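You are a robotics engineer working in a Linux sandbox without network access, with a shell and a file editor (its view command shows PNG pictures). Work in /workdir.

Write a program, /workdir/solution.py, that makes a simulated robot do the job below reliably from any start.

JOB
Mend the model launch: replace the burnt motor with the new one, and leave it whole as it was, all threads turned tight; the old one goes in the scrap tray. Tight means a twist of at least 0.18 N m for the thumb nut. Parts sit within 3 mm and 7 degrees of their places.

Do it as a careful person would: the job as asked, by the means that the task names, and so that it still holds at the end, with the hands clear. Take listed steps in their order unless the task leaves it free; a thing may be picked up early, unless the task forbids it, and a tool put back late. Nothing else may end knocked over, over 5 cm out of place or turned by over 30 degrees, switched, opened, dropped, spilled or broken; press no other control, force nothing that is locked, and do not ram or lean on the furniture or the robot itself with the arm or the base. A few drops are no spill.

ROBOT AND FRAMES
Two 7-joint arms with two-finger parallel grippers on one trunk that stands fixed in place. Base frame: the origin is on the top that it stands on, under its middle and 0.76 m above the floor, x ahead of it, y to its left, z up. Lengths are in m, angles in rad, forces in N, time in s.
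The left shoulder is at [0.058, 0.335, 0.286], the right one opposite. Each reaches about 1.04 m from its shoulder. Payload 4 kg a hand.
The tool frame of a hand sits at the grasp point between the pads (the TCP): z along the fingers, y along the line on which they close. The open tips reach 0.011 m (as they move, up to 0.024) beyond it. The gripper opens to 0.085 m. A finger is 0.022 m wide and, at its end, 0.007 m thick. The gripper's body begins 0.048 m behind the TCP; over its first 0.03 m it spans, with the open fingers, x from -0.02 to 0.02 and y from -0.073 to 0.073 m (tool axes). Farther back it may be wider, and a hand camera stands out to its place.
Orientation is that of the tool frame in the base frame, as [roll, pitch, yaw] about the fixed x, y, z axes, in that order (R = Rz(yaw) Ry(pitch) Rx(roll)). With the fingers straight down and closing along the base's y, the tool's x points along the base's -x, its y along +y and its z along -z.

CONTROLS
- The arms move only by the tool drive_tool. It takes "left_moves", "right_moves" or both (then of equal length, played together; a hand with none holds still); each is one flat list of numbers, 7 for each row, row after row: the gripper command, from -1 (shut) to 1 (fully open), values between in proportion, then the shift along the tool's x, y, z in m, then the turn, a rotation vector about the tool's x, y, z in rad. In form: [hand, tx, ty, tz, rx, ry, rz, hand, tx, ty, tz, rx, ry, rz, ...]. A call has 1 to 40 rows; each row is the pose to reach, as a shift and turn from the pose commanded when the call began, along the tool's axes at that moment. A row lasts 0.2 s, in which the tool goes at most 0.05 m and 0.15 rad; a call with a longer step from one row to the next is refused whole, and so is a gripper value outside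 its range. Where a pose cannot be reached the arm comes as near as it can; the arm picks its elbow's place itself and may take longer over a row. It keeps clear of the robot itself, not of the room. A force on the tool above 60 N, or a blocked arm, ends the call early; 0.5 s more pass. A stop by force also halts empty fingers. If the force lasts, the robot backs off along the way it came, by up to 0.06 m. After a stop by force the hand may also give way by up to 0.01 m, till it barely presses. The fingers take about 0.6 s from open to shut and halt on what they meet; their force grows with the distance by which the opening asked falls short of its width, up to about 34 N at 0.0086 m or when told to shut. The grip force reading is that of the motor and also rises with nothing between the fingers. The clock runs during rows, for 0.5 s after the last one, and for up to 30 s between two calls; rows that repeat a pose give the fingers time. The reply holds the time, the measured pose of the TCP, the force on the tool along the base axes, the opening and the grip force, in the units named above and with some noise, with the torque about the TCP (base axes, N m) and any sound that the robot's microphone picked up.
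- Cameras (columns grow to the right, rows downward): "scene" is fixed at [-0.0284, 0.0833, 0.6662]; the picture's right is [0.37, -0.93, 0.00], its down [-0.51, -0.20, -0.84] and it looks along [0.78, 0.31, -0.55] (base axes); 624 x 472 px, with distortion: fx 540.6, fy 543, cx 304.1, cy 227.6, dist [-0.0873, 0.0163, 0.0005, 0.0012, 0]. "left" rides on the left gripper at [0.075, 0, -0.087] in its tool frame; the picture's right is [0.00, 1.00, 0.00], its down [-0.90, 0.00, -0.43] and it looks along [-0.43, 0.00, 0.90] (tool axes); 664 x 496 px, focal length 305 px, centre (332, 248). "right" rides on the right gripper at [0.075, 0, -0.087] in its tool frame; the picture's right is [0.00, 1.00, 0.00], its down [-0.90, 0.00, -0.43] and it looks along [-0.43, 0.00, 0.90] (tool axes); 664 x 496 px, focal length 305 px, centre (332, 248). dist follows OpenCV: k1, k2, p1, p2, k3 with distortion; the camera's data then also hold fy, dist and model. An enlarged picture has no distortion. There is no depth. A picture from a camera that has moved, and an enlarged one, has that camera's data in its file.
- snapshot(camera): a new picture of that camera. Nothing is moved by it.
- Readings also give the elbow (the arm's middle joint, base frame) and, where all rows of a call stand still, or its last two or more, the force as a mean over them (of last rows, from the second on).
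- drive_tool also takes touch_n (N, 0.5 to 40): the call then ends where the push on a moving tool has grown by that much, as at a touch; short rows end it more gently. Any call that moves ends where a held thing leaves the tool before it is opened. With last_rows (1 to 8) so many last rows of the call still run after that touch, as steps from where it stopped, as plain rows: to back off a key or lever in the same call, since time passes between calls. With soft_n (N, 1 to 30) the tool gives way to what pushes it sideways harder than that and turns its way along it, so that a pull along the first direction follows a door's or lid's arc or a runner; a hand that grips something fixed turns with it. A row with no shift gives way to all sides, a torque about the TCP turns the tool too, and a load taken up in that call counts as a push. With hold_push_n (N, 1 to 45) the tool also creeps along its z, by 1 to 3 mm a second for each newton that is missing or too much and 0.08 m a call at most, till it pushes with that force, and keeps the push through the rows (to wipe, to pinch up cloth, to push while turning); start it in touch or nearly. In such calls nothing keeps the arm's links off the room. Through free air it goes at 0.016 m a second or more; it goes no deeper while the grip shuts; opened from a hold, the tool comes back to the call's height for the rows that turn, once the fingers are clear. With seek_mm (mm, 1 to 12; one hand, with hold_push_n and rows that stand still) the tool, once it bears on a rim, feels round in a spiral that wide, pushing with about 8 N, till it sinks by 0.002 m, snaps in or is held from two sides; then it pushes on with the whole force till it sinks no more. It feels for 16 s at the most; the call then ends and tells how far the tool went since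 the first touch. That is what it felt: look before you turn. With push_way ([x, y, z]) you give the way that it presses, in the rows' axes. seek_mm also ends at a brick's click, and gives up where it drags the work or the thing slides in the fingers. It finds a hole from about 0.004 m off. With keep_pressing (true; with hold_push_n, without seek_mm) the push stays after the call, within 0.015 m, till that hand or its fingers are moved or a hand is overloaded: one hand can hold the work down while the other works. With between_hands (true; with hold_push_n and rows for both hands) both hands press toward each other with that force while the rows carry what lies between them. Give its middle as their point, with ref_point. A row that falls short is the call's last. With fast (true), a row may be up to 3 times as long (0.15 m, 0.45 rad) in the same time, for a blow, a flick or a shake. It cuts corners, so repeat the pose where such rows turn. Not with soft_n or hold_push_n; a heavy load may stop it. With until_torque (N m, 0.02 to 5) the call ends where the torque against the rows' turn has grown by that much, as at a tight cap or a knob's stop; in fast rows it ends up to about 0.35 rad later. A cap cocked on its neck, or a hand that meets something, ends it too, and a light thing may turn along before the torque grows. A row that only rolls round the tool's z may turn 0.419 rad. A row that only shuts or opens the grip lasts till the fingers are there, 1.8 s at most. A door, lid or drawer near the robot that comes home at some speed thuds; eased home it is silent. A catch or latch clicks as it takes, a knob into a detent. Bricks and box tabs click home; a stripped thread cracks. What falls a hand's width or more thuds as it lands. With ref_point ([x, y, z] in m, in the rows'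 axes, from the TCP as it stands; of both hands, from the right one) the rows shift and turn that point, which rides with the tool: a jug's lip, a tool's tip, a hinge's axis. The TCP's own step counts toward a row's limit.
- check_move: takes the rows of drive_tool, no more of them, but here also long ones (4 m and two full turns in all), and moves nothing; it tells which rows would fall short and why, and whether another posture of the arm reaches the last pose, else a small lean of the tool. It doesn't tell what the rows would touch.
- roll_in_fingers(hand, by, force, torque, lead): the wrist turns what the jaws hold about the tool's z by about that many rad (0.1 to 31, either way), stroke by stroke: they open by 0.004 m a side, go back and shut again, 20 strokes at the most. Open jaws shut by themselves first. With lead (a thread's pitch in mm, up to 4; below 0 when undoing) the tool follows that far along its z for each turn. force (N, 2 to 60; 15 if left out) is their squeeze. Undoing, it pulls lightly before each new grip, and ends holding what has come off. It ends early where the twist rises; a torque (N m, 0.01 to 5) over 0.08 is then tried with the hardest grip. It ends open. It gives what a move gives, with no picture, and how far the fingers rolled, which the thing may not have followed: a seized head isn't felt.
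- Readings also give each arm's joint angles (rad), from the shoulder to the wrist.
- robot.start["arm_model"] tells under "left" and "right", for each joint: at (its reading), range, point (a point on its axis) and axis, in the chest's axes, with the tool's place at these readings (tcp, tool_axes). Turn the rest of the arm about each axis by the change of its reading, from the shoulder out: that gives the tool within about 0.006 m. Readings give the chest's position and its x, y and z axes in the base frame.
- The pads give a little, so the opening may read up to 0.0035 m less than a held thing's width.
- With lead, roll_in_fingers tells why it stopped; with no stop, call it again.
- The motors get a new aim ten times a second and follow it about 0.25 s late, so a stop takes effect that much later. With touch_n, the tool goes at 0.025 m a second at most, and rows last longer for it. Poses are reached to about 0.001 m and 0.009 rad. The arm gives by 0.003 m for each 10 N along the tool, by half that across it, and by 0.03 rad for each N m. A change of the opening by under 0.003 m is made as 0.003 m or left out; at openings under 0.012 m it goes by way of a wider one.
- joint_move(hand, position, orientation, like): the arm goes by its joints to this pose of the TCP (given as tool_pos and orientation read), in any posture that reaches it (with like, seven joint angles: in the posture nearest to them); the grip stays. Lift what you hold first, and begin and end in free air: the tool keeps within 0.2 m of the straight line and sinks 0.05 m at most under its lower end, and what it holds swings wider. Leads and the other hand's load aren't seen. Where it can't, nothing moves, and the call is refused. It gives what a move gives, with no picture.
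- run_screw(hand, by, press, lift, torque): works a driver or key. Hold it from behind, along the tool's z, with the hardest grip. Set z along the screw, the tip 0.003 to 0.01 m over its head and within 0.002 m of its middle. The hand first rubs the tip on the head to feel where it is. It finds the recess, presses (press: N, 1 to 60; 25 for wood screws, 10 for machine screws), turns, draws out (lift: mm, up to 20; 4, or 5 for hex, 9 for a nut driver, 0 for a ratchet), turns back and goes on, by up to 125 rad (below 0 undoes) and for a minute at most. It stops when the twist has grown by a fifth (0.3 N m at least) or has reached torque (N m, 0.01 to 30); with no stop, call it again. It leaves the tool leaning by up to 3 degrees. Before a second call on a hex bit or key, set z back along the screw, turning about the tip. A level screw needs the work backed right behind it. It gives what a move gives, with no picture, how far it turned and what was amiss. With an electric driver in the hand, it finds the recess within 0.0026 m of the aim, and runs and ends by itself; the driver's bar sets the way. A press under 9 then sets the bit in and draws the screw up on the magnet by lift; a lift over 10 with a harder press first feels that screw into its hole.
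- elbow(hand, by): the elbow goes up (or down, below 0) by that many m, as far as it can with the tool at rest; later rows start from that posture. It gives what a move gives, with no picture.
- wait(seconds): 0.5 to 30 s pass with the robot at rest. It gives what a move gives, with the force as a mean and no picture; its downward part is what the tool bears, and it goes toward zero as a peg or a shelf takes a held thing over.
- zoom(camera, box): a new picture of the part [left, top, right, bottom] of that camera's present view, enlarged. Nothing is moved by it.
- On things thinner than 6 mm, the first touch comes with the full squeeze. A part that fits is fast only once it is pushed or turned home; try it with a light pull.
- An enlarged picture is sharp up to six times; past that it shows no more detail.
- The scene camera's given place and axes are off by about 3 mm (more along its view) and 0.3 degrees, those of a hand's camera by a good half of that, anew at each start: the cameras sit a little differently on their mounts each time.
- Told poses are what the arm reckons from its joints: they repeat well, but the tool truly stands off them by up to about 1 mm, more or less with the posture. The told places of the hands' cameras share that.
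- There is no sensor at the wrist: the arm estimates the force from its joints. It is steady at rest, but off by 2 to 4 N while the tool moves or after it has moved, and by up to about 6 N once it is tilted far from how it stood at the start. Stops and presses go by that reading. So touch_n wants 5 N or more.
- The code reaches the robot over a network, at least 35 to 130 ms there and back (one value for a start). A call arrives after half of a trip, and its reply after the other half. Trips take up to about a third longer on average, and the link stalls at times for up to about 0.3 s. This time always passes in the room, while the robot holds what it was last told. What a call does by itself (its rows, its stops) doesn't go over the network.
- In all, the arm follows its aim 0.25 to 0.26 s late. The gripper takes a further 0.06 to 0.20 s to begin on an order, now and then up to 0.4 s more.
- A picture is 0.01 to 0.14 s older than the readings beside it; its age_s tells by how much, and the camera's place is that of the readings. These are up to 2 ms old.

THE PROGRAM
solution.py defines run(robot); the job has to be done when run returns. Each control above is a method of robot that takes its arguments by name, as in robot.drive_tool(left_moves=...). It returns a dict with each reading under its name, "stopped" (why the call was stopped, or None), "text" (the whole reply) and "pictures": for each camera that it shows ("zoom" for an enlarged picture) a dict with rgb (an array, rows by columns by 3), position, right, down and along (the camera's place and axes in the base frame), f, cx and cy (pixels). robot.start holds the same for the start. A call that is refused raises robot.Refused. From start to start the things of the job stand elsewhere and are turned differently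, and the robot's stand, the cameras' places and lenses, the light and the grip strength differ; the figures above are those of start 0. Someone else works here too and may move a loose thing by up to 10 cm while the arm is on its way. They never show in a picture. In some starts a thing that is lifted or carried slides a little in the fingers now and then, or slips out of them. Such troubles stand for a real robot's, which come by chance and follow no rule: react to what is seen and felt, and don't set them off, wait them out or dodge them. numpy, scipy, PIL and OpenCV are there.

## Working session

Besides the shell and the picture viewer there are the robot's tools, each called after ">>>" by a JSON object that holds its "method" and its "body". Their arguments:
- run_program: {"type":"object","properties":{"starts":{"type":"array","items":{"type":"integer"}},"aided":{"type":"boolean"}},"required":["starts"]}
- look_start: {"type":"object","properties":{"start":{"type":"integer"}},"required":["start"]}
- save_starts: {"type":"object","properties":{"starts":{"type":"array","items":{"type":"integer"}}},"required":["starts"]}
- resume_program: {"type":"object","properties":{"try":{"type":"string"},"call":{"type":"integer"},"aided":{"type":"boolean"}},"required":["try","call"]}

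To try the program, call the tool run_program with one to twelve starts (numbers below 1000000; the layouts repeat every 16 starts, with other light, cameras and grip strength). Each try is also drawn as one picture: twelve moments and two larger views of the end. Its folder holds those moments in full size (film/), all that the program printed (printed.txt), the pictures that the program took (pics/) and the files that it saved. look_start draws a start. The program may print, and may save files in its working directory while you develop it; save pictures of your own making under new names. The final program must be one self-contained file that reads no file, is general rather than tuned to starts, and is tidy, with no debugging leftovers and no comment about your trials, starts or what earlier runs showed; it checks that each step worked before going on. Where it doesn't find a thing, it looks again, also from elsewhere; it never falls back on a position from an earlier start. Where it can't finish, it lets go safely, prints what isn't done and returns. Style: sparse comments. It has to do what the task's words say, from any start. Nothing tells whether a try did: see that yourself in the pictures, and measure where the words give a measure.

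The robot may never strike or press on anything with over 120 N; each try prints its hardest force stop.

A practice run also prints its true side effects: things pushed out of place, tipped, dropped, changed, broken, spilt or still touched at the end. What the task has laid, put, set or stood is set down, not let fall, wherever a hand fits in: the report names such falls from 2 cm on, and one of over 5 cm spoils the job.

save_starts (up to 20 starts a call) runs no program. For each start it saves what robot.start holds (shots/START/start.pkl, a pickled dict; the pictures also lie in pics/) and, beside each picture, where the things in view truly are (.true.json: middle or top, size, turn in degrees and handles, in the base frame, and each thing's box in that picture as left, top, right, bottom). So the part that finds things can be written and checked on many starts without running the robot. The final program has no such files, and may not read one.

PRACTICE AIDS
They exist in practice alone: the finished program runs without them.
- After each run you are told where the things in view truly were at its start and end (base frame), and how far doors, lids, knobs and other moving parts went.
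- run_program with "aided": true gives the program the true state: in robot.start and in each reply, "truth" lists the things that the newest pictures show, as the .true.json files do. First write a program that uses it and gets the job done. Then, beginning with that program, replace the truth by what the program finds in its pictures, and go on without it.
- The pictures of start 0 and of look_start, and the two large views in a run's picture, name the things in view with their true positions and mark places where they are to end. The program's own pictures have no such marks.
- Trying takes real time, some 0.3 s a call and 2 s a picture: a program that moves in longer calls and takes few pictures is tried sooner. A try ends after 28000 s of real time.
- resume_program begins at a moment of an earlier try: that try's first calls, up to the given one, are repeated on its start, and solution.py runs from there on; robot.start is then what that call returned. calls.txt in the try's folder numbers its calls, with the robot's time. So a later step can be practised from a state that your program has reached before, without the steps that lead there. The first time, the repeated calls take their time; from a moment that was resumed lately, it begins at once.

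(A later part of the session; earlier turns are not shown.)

```bash
cd /workdir; cat > dev/comp.py <<'E'
import sys,re
for f in sys.argv[1:]:
    print('==',f); out=[]
    for l in open(f):
        l=l.rstrip()
        m=re.match(r'(.*) t ([\d.]+) pos \[(.*?)\] ori .*? F \[(.*?)\] T \[(.*?)\] w ([\d.]+) gf ([\d.]+)',l)
        if m: out.append('%s t%s z%s F[%s] Tz%s w%s g%s'%(m[1],m[2],m[3].split(',')[2],m[4],m[5].split(',')[2],m[6],m[7]))
        elif 'thumb nut (' in l: out[-1]+=' N'+l.split('nut')[1]
        elif 'launch hull (' in l: out[-1]+=' H'+l.split('hull')[1]
        elif l.startswith(('   |','mode','OFF T','Runt')): out.append(l[:150])
    print('\n'.join(o for o in out if not (o.startswith(('grip','open')) and 'N' not in o and 'H' not in o)))
E
python3 dev/comp.py runs/012_start71/log.txt runs/012_start34/log.txt | cut -c1-150; grep " q " runs/012_start71/log.txt | sed -n '3~9p'
```

```text
== runs/012_start71/log.txt
start t0.0 z 0.3148 F[0.0, 0.0, 0.0] Tz 0.0 w0.0852 g0.1 H ([0.736, 0.496, 0.03], 3.0, 0) N ([0.72, 0.495, 0.075], 3.0, 0)
over nut t5.9 z 0.14 F[-1.3, 0.8, 1.6] Tz -0.13 w0.0451 g0.1
mode 1
turned 0 t16.7 z 0.0936 F[-0.6, 0.3, -2.3] Tz -0.28 w0.0252 g34.6 N ([0.72, 0.495, 0.076], -124.0, 0)
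turned 1 t29.0 z 0.0948 F[-4.7, 0.9, 0.3] Tz -0.46 w0.0269 g20.0 N ([0.72, 0.495, 0.076], 116.0, 0)
turned 2 t40.4 z 0.0958 F[-1.2, 1.4, 0.6] Tz -0.26 w0.0269 g19.9 N ([0.72, 0.495, 0.077], -3.0, 0)
grip 3 t46.6 z 0.0953 F[-1.2, 0.4, -0.2] Tz -0.38 w0.0252 g16.8 N ([0.72, 0.495, 0.077], -4.0, 0)
turned 3 t51.8 z 0.096 F[-1.7, -0.8, 0.0] Tz -0.3 w0.0247 g20.0 N ([0.72, 0.495, 0.078], -124.0, 0)
turned 4 t63.4 z 0.0972 F[-1.4, 0.8, 1.7] Tz -0.24 w0.0264 g18.9 N ([0.72, 0.495, 0.078], 111.0, 0)
turned 5 t75.1 z 0.0977 F[-5.5, 0.0, 1.2] Tz -0.31 w0.0269 g17.1 N ([0.72, 0.495, 0.079], -8.0, 0)
grip 6 t81.6 z 0.0975 F[0.0, 1.0, -0.9] Tz -0.41 w0.0247 g19.4 N ([0.72, 0.495, 0.079], -5.0, 0)
turned 6 t86.7 z 0.0981 F[-1.9, -0.9, -0.1] Tz -0.18 w0.0247 g19.5 N ([0.72, 0.495, 0.08], -125.0, 0)
turned 7 t98.1 z 0.0988 F[-1.1, 1.5, 0.7] Tz -0.05 w0.0264 g18.6 N ([0.72, 0.495, 0.08], 110.0, 0)
pull2 t99.3 z 0.0989 F[-0.4, 1.8, -4.0] Tz -0.04 w0.0264 g18.6
   |
pull4 t100.4 z 0.0989 F[0.5, 1.9, -9.0] Tz -0.04 w0.0264 g19.1
back t102.3 z 0.0989 F[-0.9, 1.5, -0.8] Tz -0.04 w0.0259 g18.3 N ([0.72, 0.495, 0.08], 109.0, 0)
turned 8 t114.5 z 0.0996 F[-2.9, 0.3, -0.6] Tz -0.29 w0.0269 g20.2 N ([0.72, 0.495, 0.081], -11.0, 0)
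pull2 t115.6 z 0.0996 F[-2.4, 0.0, -5.3] Tz -0.3 w0.0269 g20.4
   |
pull4 t116.8 z 0.0996 F[-1.5, 0.2, -10.5] Tz -0.32 w0.0269 g20.0
back t118.7 z 0.0996 F[-2.9, -0.2, -1.8] Tz -0.34 w0.0269 g20.5
grip 9 t125.9 z 0.1005 F[-1.1, -0.4, -0.1] Tz -0.27 w0.0257 g16.8 N ([0.72, 0.495, 0.081], -10.0, 0)
turned 9 t131.5 z 0.1005 F[-1.1, 0.5, -0.2] Tz -0.24 w0.0252 g18.4 N ([0.72, 0.495, 0.081], -126.0, 0)
pull2 t132.6 z 0.102 F[-0.7, -0.1, -0.9] Tz -0.24 w0.0252 g18.1 N ([0.72, 0.495, 0.083], -126.0, 0)
pull4 t133.8 z 0.1041 F[-2.1, -1.1, -1.2] Tz -0.31 w0.0252 g18.0 N ([0.72, 0.495, 0.085], -126.0, 0)
OFF THREAD 9
back t134.9 z 0.1005 F[0.5, -0.7, -0.7] Tz -0.25 w0.0252 g18.3 N ([0.72, 0.495, 0.081], -126.0, 0)
open t135.9 z 0.1004 F[0.5, -0.4, -0.4] Tz -0.26 w0.0365 g0.1 N ([0.72, 0.495, 0.081], -125.0, 0)
grip 10 t141.4 z 0.1007 F[-1.5, 1.2, 0.2] Tz -0.47 w0.0264 g20.0 N ([0.72, 0.494, 0.081], -127.0, 0)
turned 10 t146.5 z 0.1007 F[-2.4, -0.3, -0.1] Tz -0.26 w0.0264 g20.2 N ([0.72, 0.495, 0.081], 113.0, 0)
pull2 t147.7 z 0.1025 F[-0.3, -0.4, -0.4] Tz -0.18 w0.0264 g20.0 N ([0.72, 0.495, 0.083], 113.0, 0)
pull4 t148.8 z 0.1044 F[-0.2, -0.7, -1.4] Tz -0.18 w0.0264 g20.1 N ([0.72, 0.495, 0.085], 113.0, 0)
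OFF THREAD 10
back t150.0 z 0.1005 F[-2.3, -1.2, -1.5] Tz -0.09 w0.0264 g20.4 N ([0.72, 0.495, 0.081], 112.0, 0)
turned 11 t161.4 z 0.1003 F[-1.1, 1.1, -0.1] Tz -0.13 w0.0269 g17.2 N ([0.72, 0.495, 0.081], -8.0, 0)
pull2 t162.6 z 0.1023 F[-1.2, -0.1, 0.5] Tz -0.27 w0.0269 g16.8 N ([0.72, 0.495, 0.083], -8.0, 0)
pull4 t163.7 z 0.1041 F[-1.3, -0.4, -1.2] Tz -0.31 w0.0269 g17.3 N ([0.72, 0.495, 0.085], -8.0, 0)
OFF THREAD 11
back t164.9 z 0.1004 F[-0.4, 1.1, 0.1] Tz -0.23 w0.0269 g17.1 N ([0.72, 0.494, 0.081], -8.0, 0)
grip 12 t171.3 z 0.1007 F[0.7, -0.6, 0.7] Tz -0.43 w0.0252 g19.7 N ([0.72, 0.495, 0.081], -6.0, 0)
turned 12 t176.3 z 0.1007 F[-0.6, 0.0, 2.5] Tz -0.26 w0.0252 g20.5 N ([0.721, 0.495, 0.081], -126.0, 0)
pull2 t177.5 z 0.1023 F[0.1, 0.3, -0.3] Tz -0.35 w0.0252 g20.2 N ([0.721, 0.495, 0.083], -126.0, 0)
pull4 t178.7 z 0.1042 F[-0.7, 0.2, -1.2] Tz -0.41 w0.0252 g20.4 N ([0.721, 0.495, 0.085], -126.0, 0)
OFF THREAD 12
lifted t179.6 z 0.1128 F[-1.6, 0.8, -2.0] Tz -0.36 w0.0252 g20.1 N ([0.72, 0.495, 0.093], -126.0, 0)
   | stopped in row 8 (left hand): the force on the tool changed by as much as was asked; the commanded pose now lies on the row's line, as far along 
on stud t183.1 z 0.1003 F[-1.4, -0.7, 1.9] Tz -0.16 w0.0252 g20.6 N ([0.72, 0.495, 0.081], -154.0, 0)
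pressed t184.3 z 0.1003 F[-1.4, -0.7, 3.7] Tz -0.17 w0.0252 g20.1
turned in 0 t188.8 z 0.0997 F[-1.7, -0.5, -0.1] Tz -0.24 w0.0247 g19.9 N ([0.72, 0.495, 0.08], -34.0, 0)
grip t196.0 z 0.0984 F[-1.0, -0.1, -0.3] Tz -0.29 w0.0269 g20.0 N ([0.72, 0.495, 0.08], -33.0, 0)
turned in 1 t201.1 z 0.0976 F[-1.2, 0.0, -0.2] Tz -0.19 w0.0264 g19.5 N ([0.72, 0.495, 0.08], 88.0, 0)
turned in 2 t214.3 z 0.0963 F[-1.9, -0.6, -3.2] Tz -0.17 w0.0269 g20.3 N ([0.72, 0.495, 0.079], -152.0, 0)
turned in 3 t227.2 z 0.096 F[-4.0, 1.4, 0.0] Tz -0.3 w0.0247 g20.0 N ([0.72, 0.495, 0.078], -32.0, 0)
turned in 4 t239.4 z 0.0952 F[-5.0, 0.2, -0.3] Tz -0.35 w0.0264 g19.9 N ([0.72, 0.495, 0.078], 89.0, 0)
turned in 5 t251.5 z 0.0957 F[-1.3, 0.6, -0.3] Tz -0.31 w0.0269 g20.7 N ([0.72, 0.495, 0.077], -151.0, 0)
grip t258.7 z 0.0957 F[-2.4, 0.1, 1.4] Tz -0.34 w0.0252 g20.4 N ([0.72, 0.495, 0.077], -152.0, 0)
turned in 6 t263.1 z 0.0949 F[-3.6, 0.0, 1.3] Tz -0.25 w0.0252 g20.2 N ([0.72, 0.495, 0.076], -33.0, 0)
turned in 7 t276.2 z 0.0942 F[-2.0, -0.1, 1.5] Tz -0.42 w0.0264 g19.7 N ([0.72, 0.495, 0.076], 90.0, 0)
turned in 8 t289.1 z 0.0925 F[0.4, -1.0, 0.2] Tz -0.19 w0.0269 g20.8 N ([0.72, 0.495, 0.075], -150.0, 0)
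turned in 9 t303.4 z 0.0921 F[0.6, 0.4, -1.5] Tz 0.0 w0.0269 g20.3 N ([0.72, 0.495, 0.075], 165.0, 0)
   | stopped in row 1 (left hand): the torque grew by the amount asked; the commanded pose is now the measured one
turned in 10 t311.4 z 0.0921 F[0.9, 0.3, 1.5] Tz -0.2 w0.0257 g18.1
wait t313.0 z 0.0921 F[0.8, 0.3, 1.3] Tz -0.14 w0.0257 g20.3
roll t326.8 z 0.0922 F[-1.8, 0.8, -0.2] Tz -0.16 w0.0389 g0.0 N ([0.72, 0.495, 0.075], 159.0, 0)
   | fingers rolled: 0.0 | strokes: 2 | stopped: the twist at the wrist rose to the torque asked for
== runs/012_start34/log.txt
start t0.0 z 0.2963 F[0.0, 0.0, 0.0] Tz 0.0 w0.0853 g0.0 H ([0.751, 0.453, 0.03], 2.0, 0) N ([0.735, 0.453, 0.075], 2.0, 0)
over nut t5.8 z 0.1397 F[-0.2, 0.3, 0.5] Tz -0.16 w0.0452 g0.1
mode 1
turned 0 t16.9 z 0.0946 F[0.9, 0.4, 0.5] Tz -0.23 w0.0252 g35.2 N ([0.735, 0.453, 0.076], -125.0, 0)
turned 1 t29.1 z 0.0952 F[0.2, 0.6, 0.8] Tz -0.06 w0.0269 g20.1 N ([0.735, 0.453, 0.076], 115.0, 0)
turned 2 t41.2 z 0.096 F[1.2, 0.3, 0.9] Tz 0.08 w0.0269 g20.1 N ([0.735, 0.453, 0.077], -5.0, 0)
turned 3 t53.2 z 0.0965 F[1.4, 0.1, 0.7] Tz -0.04 w0.0248 g20.0 N ([0.735, 0.453, 0.078], -126.0, 0)
open t54.6 z 0.0964 F[1.2, -0.1, 0.0] Tz -0.07 w0.0364 g0.0 N ([0.735, 0.453, 0.078], -125.0, 0)
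grip 4 t60.3 z 0.0968 F[1.2, 1.5, 0.4] Tz -0.06 w0.0269 g20.3 N ([0.735, 0.453, 0.078], -126.0, 0)
turned 4 t65.6 z 0.0975 F[1.1, 0.2, 0.7] Tz -0.07 w0.0269 g20.1 N ([0.735, 0.453, 0.078], 113.0, 0)
turned 5 t77.8 z 0.0983 F[0.9, 1.1, 1.3] Tz -0.28 w0.0269 g20.6 N ([0.735, 0.453, 0.079], -6.0, 0)
turned 6 t89.7 z 0.0988 F[0.9, 0.4, 1.5] Tz -0.09 w0.0248 g17.2 N ([0.735, 0.453, 0.08], -126.0, 0)
turned 7 t101.9 z 0.0993 F[0.9, 0.4, 1.5] Tz 0.06 w0.0265 g19.9 N ([0.735, 0.453, 0.08], 112.0, 0)
pull2 t103.2 z 0.0993 F[1.8, 0.0, -3.9] Tz 0.07 w0.0265 g19.7
   |
pull4 t104.4 z 0.0993 F[2.0, -0.2, -9.3] Tz 0.07 w0.0265 g19.3
back t105.6 z 0.0993 F[-0.7, -0.7, 0.2] Tz 0.07 w0.0265 g19.9
turned 8 t118.4 z 0.0995 F[-0.3, 1.3, 0.5] Tz -0.08 w0.0269 g20.5 N ([0.735, 0.453, 0.081], -7.0, 0)
pull2 t119.6 z 0.0995 F[1.1, 0.9, -3.8] Tz -0.11 w0.0269 g19.8
   |
pull4 t120.8 z 0.0995 F[1.5, 0.5, -7.9] Tz -0.1 w0.0269 g20.2
back t122.1 z 0.0995 F[0.2, 0.3, -2.8] Tz -0.1 w0.0269 g20.0
turned 9 t135.2 z 0.0999 F[1.4, -0.3, 1.0] Tz -0.15 w0.0252 g20.7 N ([0.735, 0.453, 0.081], -127.0, 0)
pull2 t136.5 z 0.1013 F[1.0, -0.2, -0.1] Tz -0.13 w0.0252 g20.7 N ([0.735, 0.453, 0.082], -127.0, 0)
pull4 t137.7 z 0.1033 F[0.3, -0.5, -0.2] Tz -0.17 w0.0252 g19.8 N ([0.735, 0.453, 0.084], -127.0, 0)
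OFF THREAD 9
back t138.9 z 0.0998 F[1.9, -0.8, 0.9] Tz -0.1 w0.0252 g20.4 N ([0.735, 0.453, 0.081], -127.0, 0)
turned 10 t150.8 z 0.0998 F[1.4, 0.7, 0.7] Tz -0.29 w0.0265 g20.3 N ([0.735, 0.453, 0.081], 113.0, 0)
pull2 t152.0 z 0.1018 F[1.3, 0.1, -0.5] Tz -0.27 w0.0265 g19.8 N ([0.735, 0.453, 0.083], 113.0, 0)
pull4 t153.2 z 0.1035 F[1.1, 0.2, -0.4] Tz -0.26 w0.0265 g20.1 N ([0.735, 0.453, 0.085], 113.0, 0)
OFF THREAD 10
back t154.5 z 0.0997 F[0.7, -0.3, 1.0] Tz -0.15 w0.0265 g20.2 N ([0.735, 0.453, 0.081], 113.0, 0)
grip 11 t161.9 z 0.1009 F[-0.1, 1.6, 1.5] Tz -0.16 w0.0269 g17.2 N ([0.735, 0.453, 0.081], 112.0, 0)
turned 11 t167.4 z 0.101 F[0.8, 0.8, 3.3] Tz -0.08 w0.0269 g16.8 N ([0.735, 0.453, 0.081], -8.0, 0)
pull2 t168.6 z 0.1017 F[1.0, 0.7, -0.1] Tz -0.09 w0.0269 g16.5 N ([0.735, 0.453, 0.082], -8.0, 0)
pull4 t169.9 z 0.104 F[1.1, 0.7, -0.3] Tz -0.1 w0.0269 g17.2 N ([0.735, 0.453, 0.084], -8.0, 0)
OFF THREAD 11
back t171.1 z 0.101 F[0.6, 0.4, 1.0] Tz -0.03 w0.0269 g16.9 N ([0.735, 0.453, 0.081], -8.0, 0)
grip 12 t178.0 z 0.0998 F[1.1, 0.9, 0.4] Tz -0.19 w0.0248 g20.1 N ([0.735, 0.453, 0.081], -5.0, 0)
turned 12 t183.3 z 0.0999 F[1.9, -0.3, 0.0] Tz -0.22 w0.0248 g19.9 N ([0.735, 0.453, 0.081], -125.0, 0)
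pull2 t184.6 z 0.1019 F[1.4, -0.5, -0.9] Tz -0.18 w0.0248 g20.5 N ([0.735, 0.453, 0.083], -125.0, 0)
pull4 t185.8 z 0.1038 F[1.3, 0.2, -0.9] Tz -0.11 w0.0248 g19.9 N ([0.735, 0.453, 0.085], -125.0, 0)
OFF THREAD 12
lifted t186.8 z 0.1128 F[0.3, -0.3, -0.2] Tz -0.19 w0.0248 g20.0 N ([0.735, 0.453, 0.094], -125.0, 0)
   |
on stud t190.1 z 0.1002 F[0.1, 0.2, 3.6] Tz -0.19 w0.0248 g20.0 N ([0.735, 0.453, 0.081], -154.0, 0)
   |
pressed t191.3 z 0.1002 F[-0.5, 0.2, 5.0] Tz -0.17 w0.0248 g20.4
turned in 0 t195.9 z 0.0991 F[-1.1, 0.7, 4.5] Tz 0.02 w0.0248 g20.4 N ([0.735, 0.453, 0.08], -34.0, 0)
turned in 1 t208.5 z 0.0953 F[-1.9, -0.7, 0.0] Tz -0.1 w0.0265 g20.0 N ([0.735, 0.453, 0.08], 87.0, 0)
turned in 2 t220.6 z 0.0942 F[-0.8, 0.1, 0.9] Tz -0.16 w0.0269 g20.1 N ([0.735, 0.453, 0.079], -153.0, 0)
turned in 3 t232.6 z 0.0931 F[-2.7, 0.7, 0.7] Tz -0.08 w0.0248 g20.4 N ([0.735, 0.453, 0.078], -33.0, 0)
grip t240.4 z 0.0942 F[0.7, 0.4, 1.6] Tz -0.19 w0.0265 g17.0 N ([0.735, 0.453, 0.078], -34.0, 0)
turned in 4 t244.9 z 0.0932 F[-0.5, -0.6, 1.1] Tz -0.1 w0.0265 g19.8 N ([0.735, 0.453, 0.078], 88.0, 0)
turned in 5 t256.9 z 0.092 F[0.8, -0.1, 0.0] Tz 0.0 w0.0269 g20.2 N ([0.735, 0.453, 0.077], -152.0, 0)
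turned in 6 t268.8 z 0.0915 F[1.0, -0.6, 0.5] Tz -0.17 w0.0252 g19.7 N ([0.735, 0.453, 0.076], -33.0, 0)
turned in 7 t281.5 z 0.091 F[-2.0, -0.7, 0.4] Tz -0.16 w0.0265 g19.4 N ([0.735, 0.453, 0.076], 90.0, 0)
   | stopped in row 11 (left hand): the torque grew by the amount asked; the commanded pose is now the measured one
turned in 8 t294.0 z 0.0909 F[0.2, -0.1, 0.0] Tz 0.04 w0.0269 g20.4 N ([0.735, 0.453, 0.075], -129.0, 0)
wait t295.6 z 0.0909 F[0.3, -0.4, 0.0] Tz 0.04 w0.0269 g20.5
roll t322.1 z 0.091 F[-0.2, 0.5, 0.0] Tz 0.01 w0.0401 g0.1 N ([0.735, 0.453, 0.075], 176.0, 0)
   | fingers rolled: 1.379 | strokes: 3 | stopped: the twist at the wrist rose to the torque asked for
       q [-0.478, 1.237, -0.948, 0.688, 0.88, 1.475, 1.981]
       q [-0.473, 1.225, -0.906, 0.688, 0.84, 1.464, 1.99]
       q [-0.473, 1.218, -0.902, 0.691, 0.834, 1.463, 1.986]
       q [-0.468, 1.216, -0.888, 0.682, 0.824, 1.466, 1.995]
       q [-0.01, 1.159, 0.843, 0.723, -0.763, 1.466, -1.616]
       q [-0.468, 1.211, -0.881, 0.689, 0.813, 1.459, 1.993]
       q [-0.007, 1.162, 0.86, 0.723, -0.78, 1.471, -1.607]
       q [0.009, 1.182, 0.916, 0.735, -0.833, 1.473, -1.089]
       q [-0.489, 1.251, -1.014, 0.688, 0.941, 1.492, 2.464]
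       q [-0.03, 1.155, 0.754, 0.731, -0.686, 1.426, -1.089]
```

```bash
cd /workdir; ls; ls dev runs
```

```text
dev
pics
runs
shots
solution.py
start0
tools_list.py
dev:
base.py
comp.py
grid.py
rough.py
sheet.py
short.py

runs:
002_start9
003_start9
004_start9
005_start9
006_start9
007_start9
008_start16
008_start17
008_start18
008_start19
008_start20
008_start21
008_start22
008_start23
008_start26
008_start27
008_start29
008_start31
009_start7
010_start7
011_start32
011_start33
011_start34
011_start39
011_start46
011_start48
011_start49
011_start55
011_start62
011_start64
011_start71
011_start78
012_start32
012_start34
012_start71
012_start78
```

```bash
cd /workdir; cat dev/base.py; echo ------; cat dev/rough.py; echo -----; cat dev/grid.py; echo ----; cat dev/sheet.py
```

```text
import numpy as np, cv2, pickle
from scipy.spatial.transform import Rotation as Rot

def down(yaw, pitch=0.0, roll=0.0):
    return Rot.from_euler('z', yaw).as_matrix() @ Rot.from_euler('y', pitch).as_matrix() @ Rot.from_euler('x', roll).as_matrix() @ np.diag([-1., 1., -1.])

class Arm:
    def __init__(s, robot, hand='left'):
        s.r = robot; s.h = hand; s.last = robot.start
        s.p = np.array(s.last[hand+'_tool_pos']); s.R = Rot.from_euler('xyz', s.last[hand+'_orientation']).as_matrix()
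        s.g = 1.0
    def meas(s):
        return np.array(s.last[s.h+'_tool_pos']), Rot.from_euler('xyz', s.last[s.h+'_orientation']).as_matrix()
    def sync(s):
        s.p, s.R = s.meas()
    def go(s, p=None, R=None, g=None, step=0.04, hold=0, **kw):
        p = s.p if p is None else np.array(p, float); R = s.R if R is None else R
        if g is not None: s.g = g
        d = s.R.T @ (p - s.p); rv = Rot.from_matrix(s.R.T @ R).as_rotvec()
        n = int(max(1, np.ceil(np.linalg.norm(d)/step), np.ceil(np.linalg.norm(rv)/0.14)))
        n = min(n, 40-hold)
        rows = []
        for i in list(range(1, n+1)) + [n]*hold:
            rows += [s.g] + list(d*i/n) + list(rv*i/n)
        s.last = s.r.drive_tool(**{s.h+'_moves': [float(v) for v in rows]}, **kw)
        s.p, s.R = p, R
        m, mR = s.meas()
        if np.linalg.norm(m-p) > 0.003 or s.last['stopped']:
            print('OFF', s.h, 'want', np.round(p,4), 'got', m, s.last[s.h+'_joint angles'], s.last['stopped']); say(s.last)
        if 'out of reach' in s.last['text']: raise RuntimeError('reach')
        if s.last['stopped']:
            if 'touch_n' not in kw and 'hold_push_n' not in kw and 'until_torque' not in kw: raise RuntimeError('stop')
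            s.sync()
        return s.last
    def show(s, tag=''):
        l = s.last; h = s.h
        print(tag, 't', l['t'], 'pos', l[h+'_tool_pos'], 'ori', l[h+'_orientation'], 'F', l[h+'_force'], 'T', l[h+'_ft_torque'], 'w', l[h+'_gripper_width'], 'gf', l[h+'_grasp_force'], 'stop', l['stopped'])

def truth(rep):
    return {t['name']: t for t in rep['truth']}
def px(pic, P):
    d = np.array(P) - pic['position']
    z = d @ pic['along']
    return np.array([pic['cx'] + pic['f']*(d@pic['right'])/z, pic['cy'] + pic.get('fy',pic['f'])*(d@pic['down'])/z])
def boxat(pic, P, r):
    u, v = px(pic, P); H, W = pic['rgb'].shape[:2]
    return [int(max(0,u-r)), int(max(0,v-r*0.75)), int(min(W,u+r)), int(min(H,v+r*0.75))]

CAM_P = np.array([0.075, 0, -0.087])
CAM_R = np.array([[0,1,0],[-0.9026,0,-0.4305],[-0.4305,0,0.9026]]).T
def cam_pose(eye, target, right=None):
    al = np.array(target, float) - eye; al /= np.linalg.norm(al)
    ri = np.cross(al, [0,0,1.]) if right is None else np.array(right,float)
    ri -= al*(ri@al); ri /= np.linalg.norm(ri)
    Rc = np.array([ri, np.cross(al, ri), al]).T
    R = Rot.from_matrix(Rc @ CAM_R.T).as_matrix()
    return np.array(eye) - R @ CAM_P, R
def jm(a, p, R, **kw):
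    a.last = a.r.joint_move(hand=a.h, position=[float(v) for v in p], orientation=[float(v) for v in Rot.from_matrix(R).as_euler('xyz')], **kw)
    a.sync()
def zoom_at(a, P, half):
    p, R = a.meas(); Rc = R @ CAM_R
    d = Rc.T @ (np.array(P) - p - R @ CAM_P)
    u, v = 332 + 305*d[0]/d[2], 248 + 305*d[1]/d[2]
    r = max(56, min(330, 305*half/d[2]))
    u = np.clip(u, r, 664-r); v = np.clip(v, r*.747, 496-r*.747)
    return a.r.zoom(camera=a.h, box=[int(u-r), int(v-r*.747), int(u+r), int(v+r*.747)])
def G(w): return float(np.clip(w/0.085*2-1, -1, 1))
def say(r):
    print('   |', ' | '.join(l for l in r['text'].split('\n') if not l.startswith(('right_','chest','left_','t:','left j','right j'))))
------
import numpy as np, cv2, pickle
from scipy.spatial.transform import Rotation as Rot

def down(yaw, pitch=0.0, roll=0.0):
    return Rot.from_euler('z', yaw).as_matrix() @ Rot.from_euler('y', pitch).as_matrix() @ Rot.from_euler('x', roll).as_matrix() @ np.diag([-1., 1., -1.])

class Arm:
    def __init__(s, robot, hand='left'):
        s.r = robot; s.h = hand; s.last = robot.start
        s.p = np.array(s.last[hand+'_tool_pos']); s.R = Rot.from_euler('xyz', s.last[hand+'_orientation']).as_matrix()
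        s.g = 1.0
    def meas(s):
        return np.array(s.last[s.h+'_tool_pos']), Rot.from_euler('xyz', s.last[s.h+'_orientation']).as_matrix()
    def sync(s):
        s.p, s.R = s.meas()
    def go(s, p=None, R=None, g=None, step=0.04, hold=0, **kw):
        p = s.p if p is None else np.array(p, float); R = s.R if R is None else R
        if g is not None: s.g = g
        d = s.R.T @ (p - s.p); rv = Rot.from_matrix(s.R.T @ R).as_rotvec()
        n = int(max(1, np.ceil(np.linalg.norm(d)/step), np.ceil(np.linalg.norm(rv)/0.14)))
        n = min(n, 40-hold)
        rows = []
        for i in list(range(1, n+1)) + [n]*hold:
            rows += [s.g] + list(d*i/n) + list(rv*i/n)
        s.last = s.r.drive_tool(**{s.h+'_moves': [float(v) for v in rows]}, **kw)
        s.p, s.R = p, R
        m, mR = s.meas()
        if np.linalg.norm(m-p) > 0.003 or s.last['stopped']:
            print('OFF', s.h, 'want', np.round(p,4), 'got', m, s.last[s.h+'_joint angles'], s.last['stopped']); say(s.last)
        if 'out of reach' in s.last['text']: raise RuntimeError('reach')
        if s.last['stopped']:
            if 'touch_n' not in kw and 'hold_push_n' not in kw and 'until_torque' not in kw: raise RuntimeError('stop')
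            s.sync()
        return s.last
    def show(s, tag=''):
        l = s.last; h = s.h
        print(tag, 't', l['t'], 'pos', l[h+'_tool_pos'], 'ori', l[h+'_orientation'], 'F', l[h+'_force'], 'T', l[h+'_ft_torque'], 'w', l[h+'_gripper_width'], 'gf', l[h+'_grasp_force'], 'stop', l['stopped'])

def truth(rep):
    return {t['name']: t for t in rep['truth']}
def px(pic, P):
    d = np.array(P) - pic['position']
    z = d @ pic['along']
    return np.array([pic['cx'] + pic['f']*(d@pic['right'])/z, pic['cy'] + pic.get('fy',pic['f'])*(d@pic['down'])/z])
def boxat(pic, P, r):
    u, v = px(pic, P); H, W = pic['rgb'].shape[:2]
    return [int(max(0,u-r)), int(max(0,v-r*0.75)), int(min(W,u+r)), int(min(H,v+r*0.75))]

CAM_P = np.array([0.075, 0, -0.087])
CAM_R = np.array([[0,1,0],[-0.9026,0,-0.4305],[-0.4305,0,0.9026]]).T
def cam_pose(eye, target, right=None):
    al = np.array(target, float) - eye; al /= np.linalg.norm(al)
    ri = np.cross(al, [0,0,1.]) if right is None else np.array(right,float)
    ri -= al*(ri@al); ri /= np.linalg.norm(ri)
    Rc = np.array([ri, np.cross(al, ri), al]).T
    R = Rot.from_matrix(Rc @ CAM_R.T).as_matrix()
    return np.array(eye) - R @ CAM_P, R
def jm(a, p, R, **kw):
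    a.last = a.r.joint_move(hand=a.h, position=[float(v) for v in p], orientation=[float(v) for v in Rot.from_matrix(R).as_euler('xyz')], **kw)
    a.sync()
def zoom_at(a, P, half):
    p, R = a.meas(); Rc = R @ CAM_R
    d = Rc.T @ (np.array(P) - p - R @ CAM_P)
    u, v = 332 + 305*d[0]/d[2], 248 + 305*d[1]/d[2]
    r = max(56, min(330, 305*half/d[2]))
    u = np.clip(u, r, 664-r); v = np.clip(v, r*.747, 496-r*.747)
    return a.r.zoom(camera=a.h, box=[int(u-r), int(v-r*.747), int(u+r), int(v+r*.747)])
def G(w): return float(np.clip(w/0.085*2-1, -1, 1))
def say(r):
    print('   |', ' | '.join(l for l in r['text'].split('\n') if not l.startswith(('right_','chest','left_','t:','left j','right j'))))

import sys
Z = np.array([0,0,1.]); SH = np.array([0.058,0.335,0.286])
def dirv(y): return np.array([np.cos(y), np.sin(y), 0])
def lean(p, yaw, ang):
    d = (np.array(p)-SH)*[1,1,0]; d /= np.linalg.norm(d)
    return Rot.from_rotvec(-np.cross(Z, d)*ang).as_matrix() @ down(yaw)
def need(p, lim=0.70):
    for ang in np.radians(np.arange(0,50,1.)):
        if np.linalg.norm(p - 0.31*lean(p,0,ang)[:,2] - SH) < lim: return ang
def run(robot):
    out = sys.stdout; sys.stdout = open('log.txt','w',buffering=1)
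    try: job(robot)
    except Exception as e:
        import traceback; traceback.print_exc(file=sys.stdout); print('FAIL', repr(e), file=out)
    sys.stdout = out
def job(robot):
    a = Arm(robot); T = {}; seen = {}; a.yaw = 0
    def upd(tag=''):
        T.update(truth(a.last)); a.show(tag)
        for n in ('launch hull','new motor','motor clamp','thumb nut','burnt motor','scrap tray'):
            t = T[n]; v = (t.get('centre', t.get('top')), t['yaw'], t.get('tilt'))
            if seen.get(n) != v: print('      ', n, v); seen[n] = v
    def P(n): return np.array(T[n].get('centre', T[n].get('top')))
    def Y(n): return np.radians(T[n]['yaw'])
    def to(p, yaw, ang=0, **kw):
        n = int(abs(yaw-a.yaw)//2)+1; p0 = a.p; y0 = a.yaw
        for i in range(1, n+1):
            q = p0 + (np.array(p)-p0)*i/n
            a.go(q, lean(q, y0+(yaw-y0)*i/n, ang), **kw)
        a.yaw = yaw
    def wrap(y): return -((-y) % (2*np.pi))
    def xy(p, z): return np.array([p[0], p[1], z])
    def held(w, tag):
        upd(tag)
        if abs(a.last['left_gripper_width'] - w) > 0.004:
            a.last = robot.wait(seconds=2); robot.snapshot(camera='scene'); upd('lost'); raise RuntimeError('lost '+tag)
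    def boat(u, z): return xy(P('launch hull') + (u-0.0157)*dirv(Y('launch hull')), z)
    def spot(avoid):
        best = None
        for x in np.arange(0.55, 0.72, 0.01):
            for y in np.arange(0.24, 0.42, 0.01):
                p = np.array([x,y,0]); v = np.cross(dirv(Y('launch hull')), p-P('launch hull'))[2]
                c = min([abs(v)-0.10, np.linalg.norm((p-P('scrap tray'))[:2])-0.085] + [np.linalg.norm((p-P(n))[:2])-0.05 for n in avoid])
                if best is None or c > best[0]: best = (c, p)
        return best[1]
    def pick(n, off, z, yawf, wopen, w, ang=0):
        for k in range(3):
            p = P(n) + off*dirv(Y(n))
            to(xy(p, a.p[2]), yawf(), max(ang, need(xy(p, a.p[2]), 0.72)), g=G(wopen)); to(xy(p, z+0.045), yawf(), ang); upd('over '+n)
            if np.linalg.norm(P(n) + off*dirv(Y(n)) - p) < 0.004: break
            to(xy(a.p, 0.125), a.yaw, ang)
        p = xy(p, z-0.024) - 0.024*a.R[:,2]
        a.go(p + 0.015*Z); a.go(p, step=0.005, touch_n=7); upd('at '+n)
        a.go(g=-1, hold=4); held(w, 'grip '+n)
        a.go(a.p+0.025*Z, step=0.008); held(w, 'lift '+n); a.go(xy(a.p, 0.125), step=0.02); held(w, 'up '+n)
    def put(n, p, z, yaw, w, ang=0):
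        to(xy(p, 0.125), yaw, ang, step=0.03); held(w, 'carry '+n)
        to(xy(p, z+0.015), yaw, ang, step=0.03); held(w, 'low '+n)
        a.go(xy(p, z-0.01), step=0.003, touch_n=6); upd('down '+n)
        a.go(g=G(w+0.012), hold=2); a.go(xy(a.p, 0.125)); upd('left '+n)
    def fit(n, target, zhover, zend, w, ang, push, off=0):
        yaw = Y('launch hull') - np.pi
        to(xy(target(), 0.125), yaw, ang, step=0.03); held(w, 'carry '+n)
        a.go(a.p + xy(target() - P(n) - off*dirv(Y(n)), 0) + (zhover-P(n)[2])*Z, step=0.02); held(w, 'hover '+n)
        zoom_at(a, a.p - 0.02*Z, 0.05)
        a.go(a.p + xy(target() - P(n) - off*dirv(Y(n)), 0)); upd('aim')
        r = a.go(a.p + (zend-0.004-P(n)[2])*Z, step=0.002, touch_n=push); upd('seat '+n); say(r)
    def roll(**kw):
        for i in range(8):
            a.last = r = robot.roll_in_fingers(hand='left', **kw); a.sync(); upd('roll'); say(r)
            if r['stopped']: return r
    upd('start')
    yb = Y('launch hull') - np.pi
    to([0.62,0.43,0.25], -1.5); to(boat(0, 0.14), yb, g=G(0.045)); upd('over nut'); robot.snapshot(camera='left')
    a.go(xy(P('thumb nut'), 0.094), step=0.01)
    r = roll(by=-31, force=20, lead=-1.0); a.g = -1
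    a.go(xy(a.p, 0.125), step=0.01); held(0.0267, 'nut up'); zoom_at(a, a.p - 0.02*Z, 0.04)
    a.yaw = wrap(np.arctan2(-a.R[1,0], -a.R[0,0]))
    put('thumb nut', spot(['new motor']), 0.006, yb, 0.0267)
    pick('motor clamp', -0.002, 0.083, lambda: Y('motor clamp')-np.pi, 0.036, 0.0205); zoom_at(a, a.p - 0.02*Z, 0.06)
    put('motor clamp', spot(['new motor','thumb nut']), 0.006, yb, 0.0205)
    ang = need(boat(0.0365, 0.125), 0.715)
    pick('burnt motor', -0.007, 0.064, lambda: Y('burnt motor')-np.pi, 0.042, 0.03, ang)
    tr = P('scrap tray'); an = need(xy(tr, 0.125), 0.70)
    put('burnt motor', xy(tr,0) - 0.024*np.sin(an)*np.array([1,0,0]), 0.018, yb, 0.03, an)
    to(boat(0.0, 0.14), yb, ang, g=1); robot.snapshot(camera='left'); zoom_at(a, boat(0.03,0.04), 0.05)
    pick('new motor', -0.007, 0.010, lambda: wrap(Y('new motor')-np.pi), 0.046, 0.03, 0)
    fit('new motor', lambda: boat(0.0435,0), 0.065, 0.0455, 0.03, min(ang,0.05), 12)
    a.go(g=G(0.042), hold=2); a.go(xy(a.p, 0.125)); upd('left'); zoom_at(a, boat(0.03,0.04), 0.05)
    pick('motor clamp', -0.002, 0.006, lambda: wrap(Y('motor clamp')-np.pi), 0.036, 0.0205)
    fit('motor clamp', lambda: boat(0.005,0), 0.087, 0.062, 0.0205, 0, 8)
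    a.go(g=G(0.034), hold=2); a.go(xy(a.p, 0.125)); upd('left'); zoom_at(a, boat(0.01,0.06), 0.06)
    pick('thumb nut', 0, 0.007, lambda: yb, 0.045, 0.0267)
    fit('thumb nut', lambda: boat(0,0), 0.090, 0.078, 0.0267, 0, 6)
    r = roll(by=31, force=20, lead=1.0, torque=0.25); a.g = G(0.04)
    a.go(xy(a.p, 0.14), step=0.02); upd('end'); zoom_at(a, boat(0.01,0.06), 0.06)
-----
import sys, json, numpy as np, cv2
def load(f):
    d=json.load(open(f[:-4]+'.json')); d={k:(np.array(v) if isinstance(v,list) else v) for k,v in d.items()}
    d['rgb']=cv2.imread(f)[:,:,::-1].copy(); return d
def proj(pic,P):
    d=np.asarray(P)-pic['position']; z=d@pic['along']
    return np.stack([pic['cx']+pic['f']*(d@pic['right'])/z, pic['cy']+pic.get('fy',pic['f'])*(d@pic['down'])/z],-1)
def ortho(f,o,e1,e2,r1,r2,out,s=12,gam=0.55):
    pic=load(f); a=np.arange(r1[0]*s,r1[1]*s)/s; b=np.arange(r2[1]*s,r2[0]*s,-1)/s
    P=o+a[None,:,None]*e1*1e-3+b[:,None,None]*e2*1e-3
    uv=proj(pic,P).astype(np.float32)-0.5
    im=cv2.remap(pic['rgb'],uv[...,0],uv[...,1],cv2.INTER_CUBIC)
    im=(255*(im/255.)**gam).astype(np.uint8).copy()
    for x in range(int(np.ceil(r1[0]/5))*5,r1[1],5):
        X=int((x-r1[0])*s); cv2.line(im,(X,0),(X,12),(0,255,0),1); cv2.putText(im,str(x),(X-8,26),0,0.4,(0,255,0),1)
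        for y in range(int(np.ceil(r2[0]/5))*5,r2[1],5): cv2.circle(im,(X,int((r2[1]-y)*s)),1,(0,255,0),-1)
    for y in range(int(np.ceil(r2[0]/5))*5,r2[1],5):
        Y=int((r2[1]-y)*s); cv2.putText(im,str(y),(2,Y+4),0,0.4,(0,255,0),1)
    if out: cv2.imwrite(out,im[:,:,::-1])
    return im
----
import sys
from PIL import Image, ImageDraw
out=sys.argv[1]; cols=int(sys.argv[2]); fs=sys.argv[3:]
ims=[Image.open(f).convert('RGB') for f in fs]
W=max(i.width for i in ims); H=max(i.height for i in ims)
rows=(len(ims)+cols-1)//cols
S=Image.new('RGB',(W*cols,H*rows))
for k,i in enumerate(ims):
    ImageDraw.Draw(i).text((4,4),'/'.join(fs[k].split('/')[-3::2]),fill=(0,255,0))
    S.paste(i,((k%cols)*W,(k//cols)*H))
if S.width>2000: S=S.resize((2000,int(S.height*2000/S.width)),Image.LANCZOS)
S.save(out)
```

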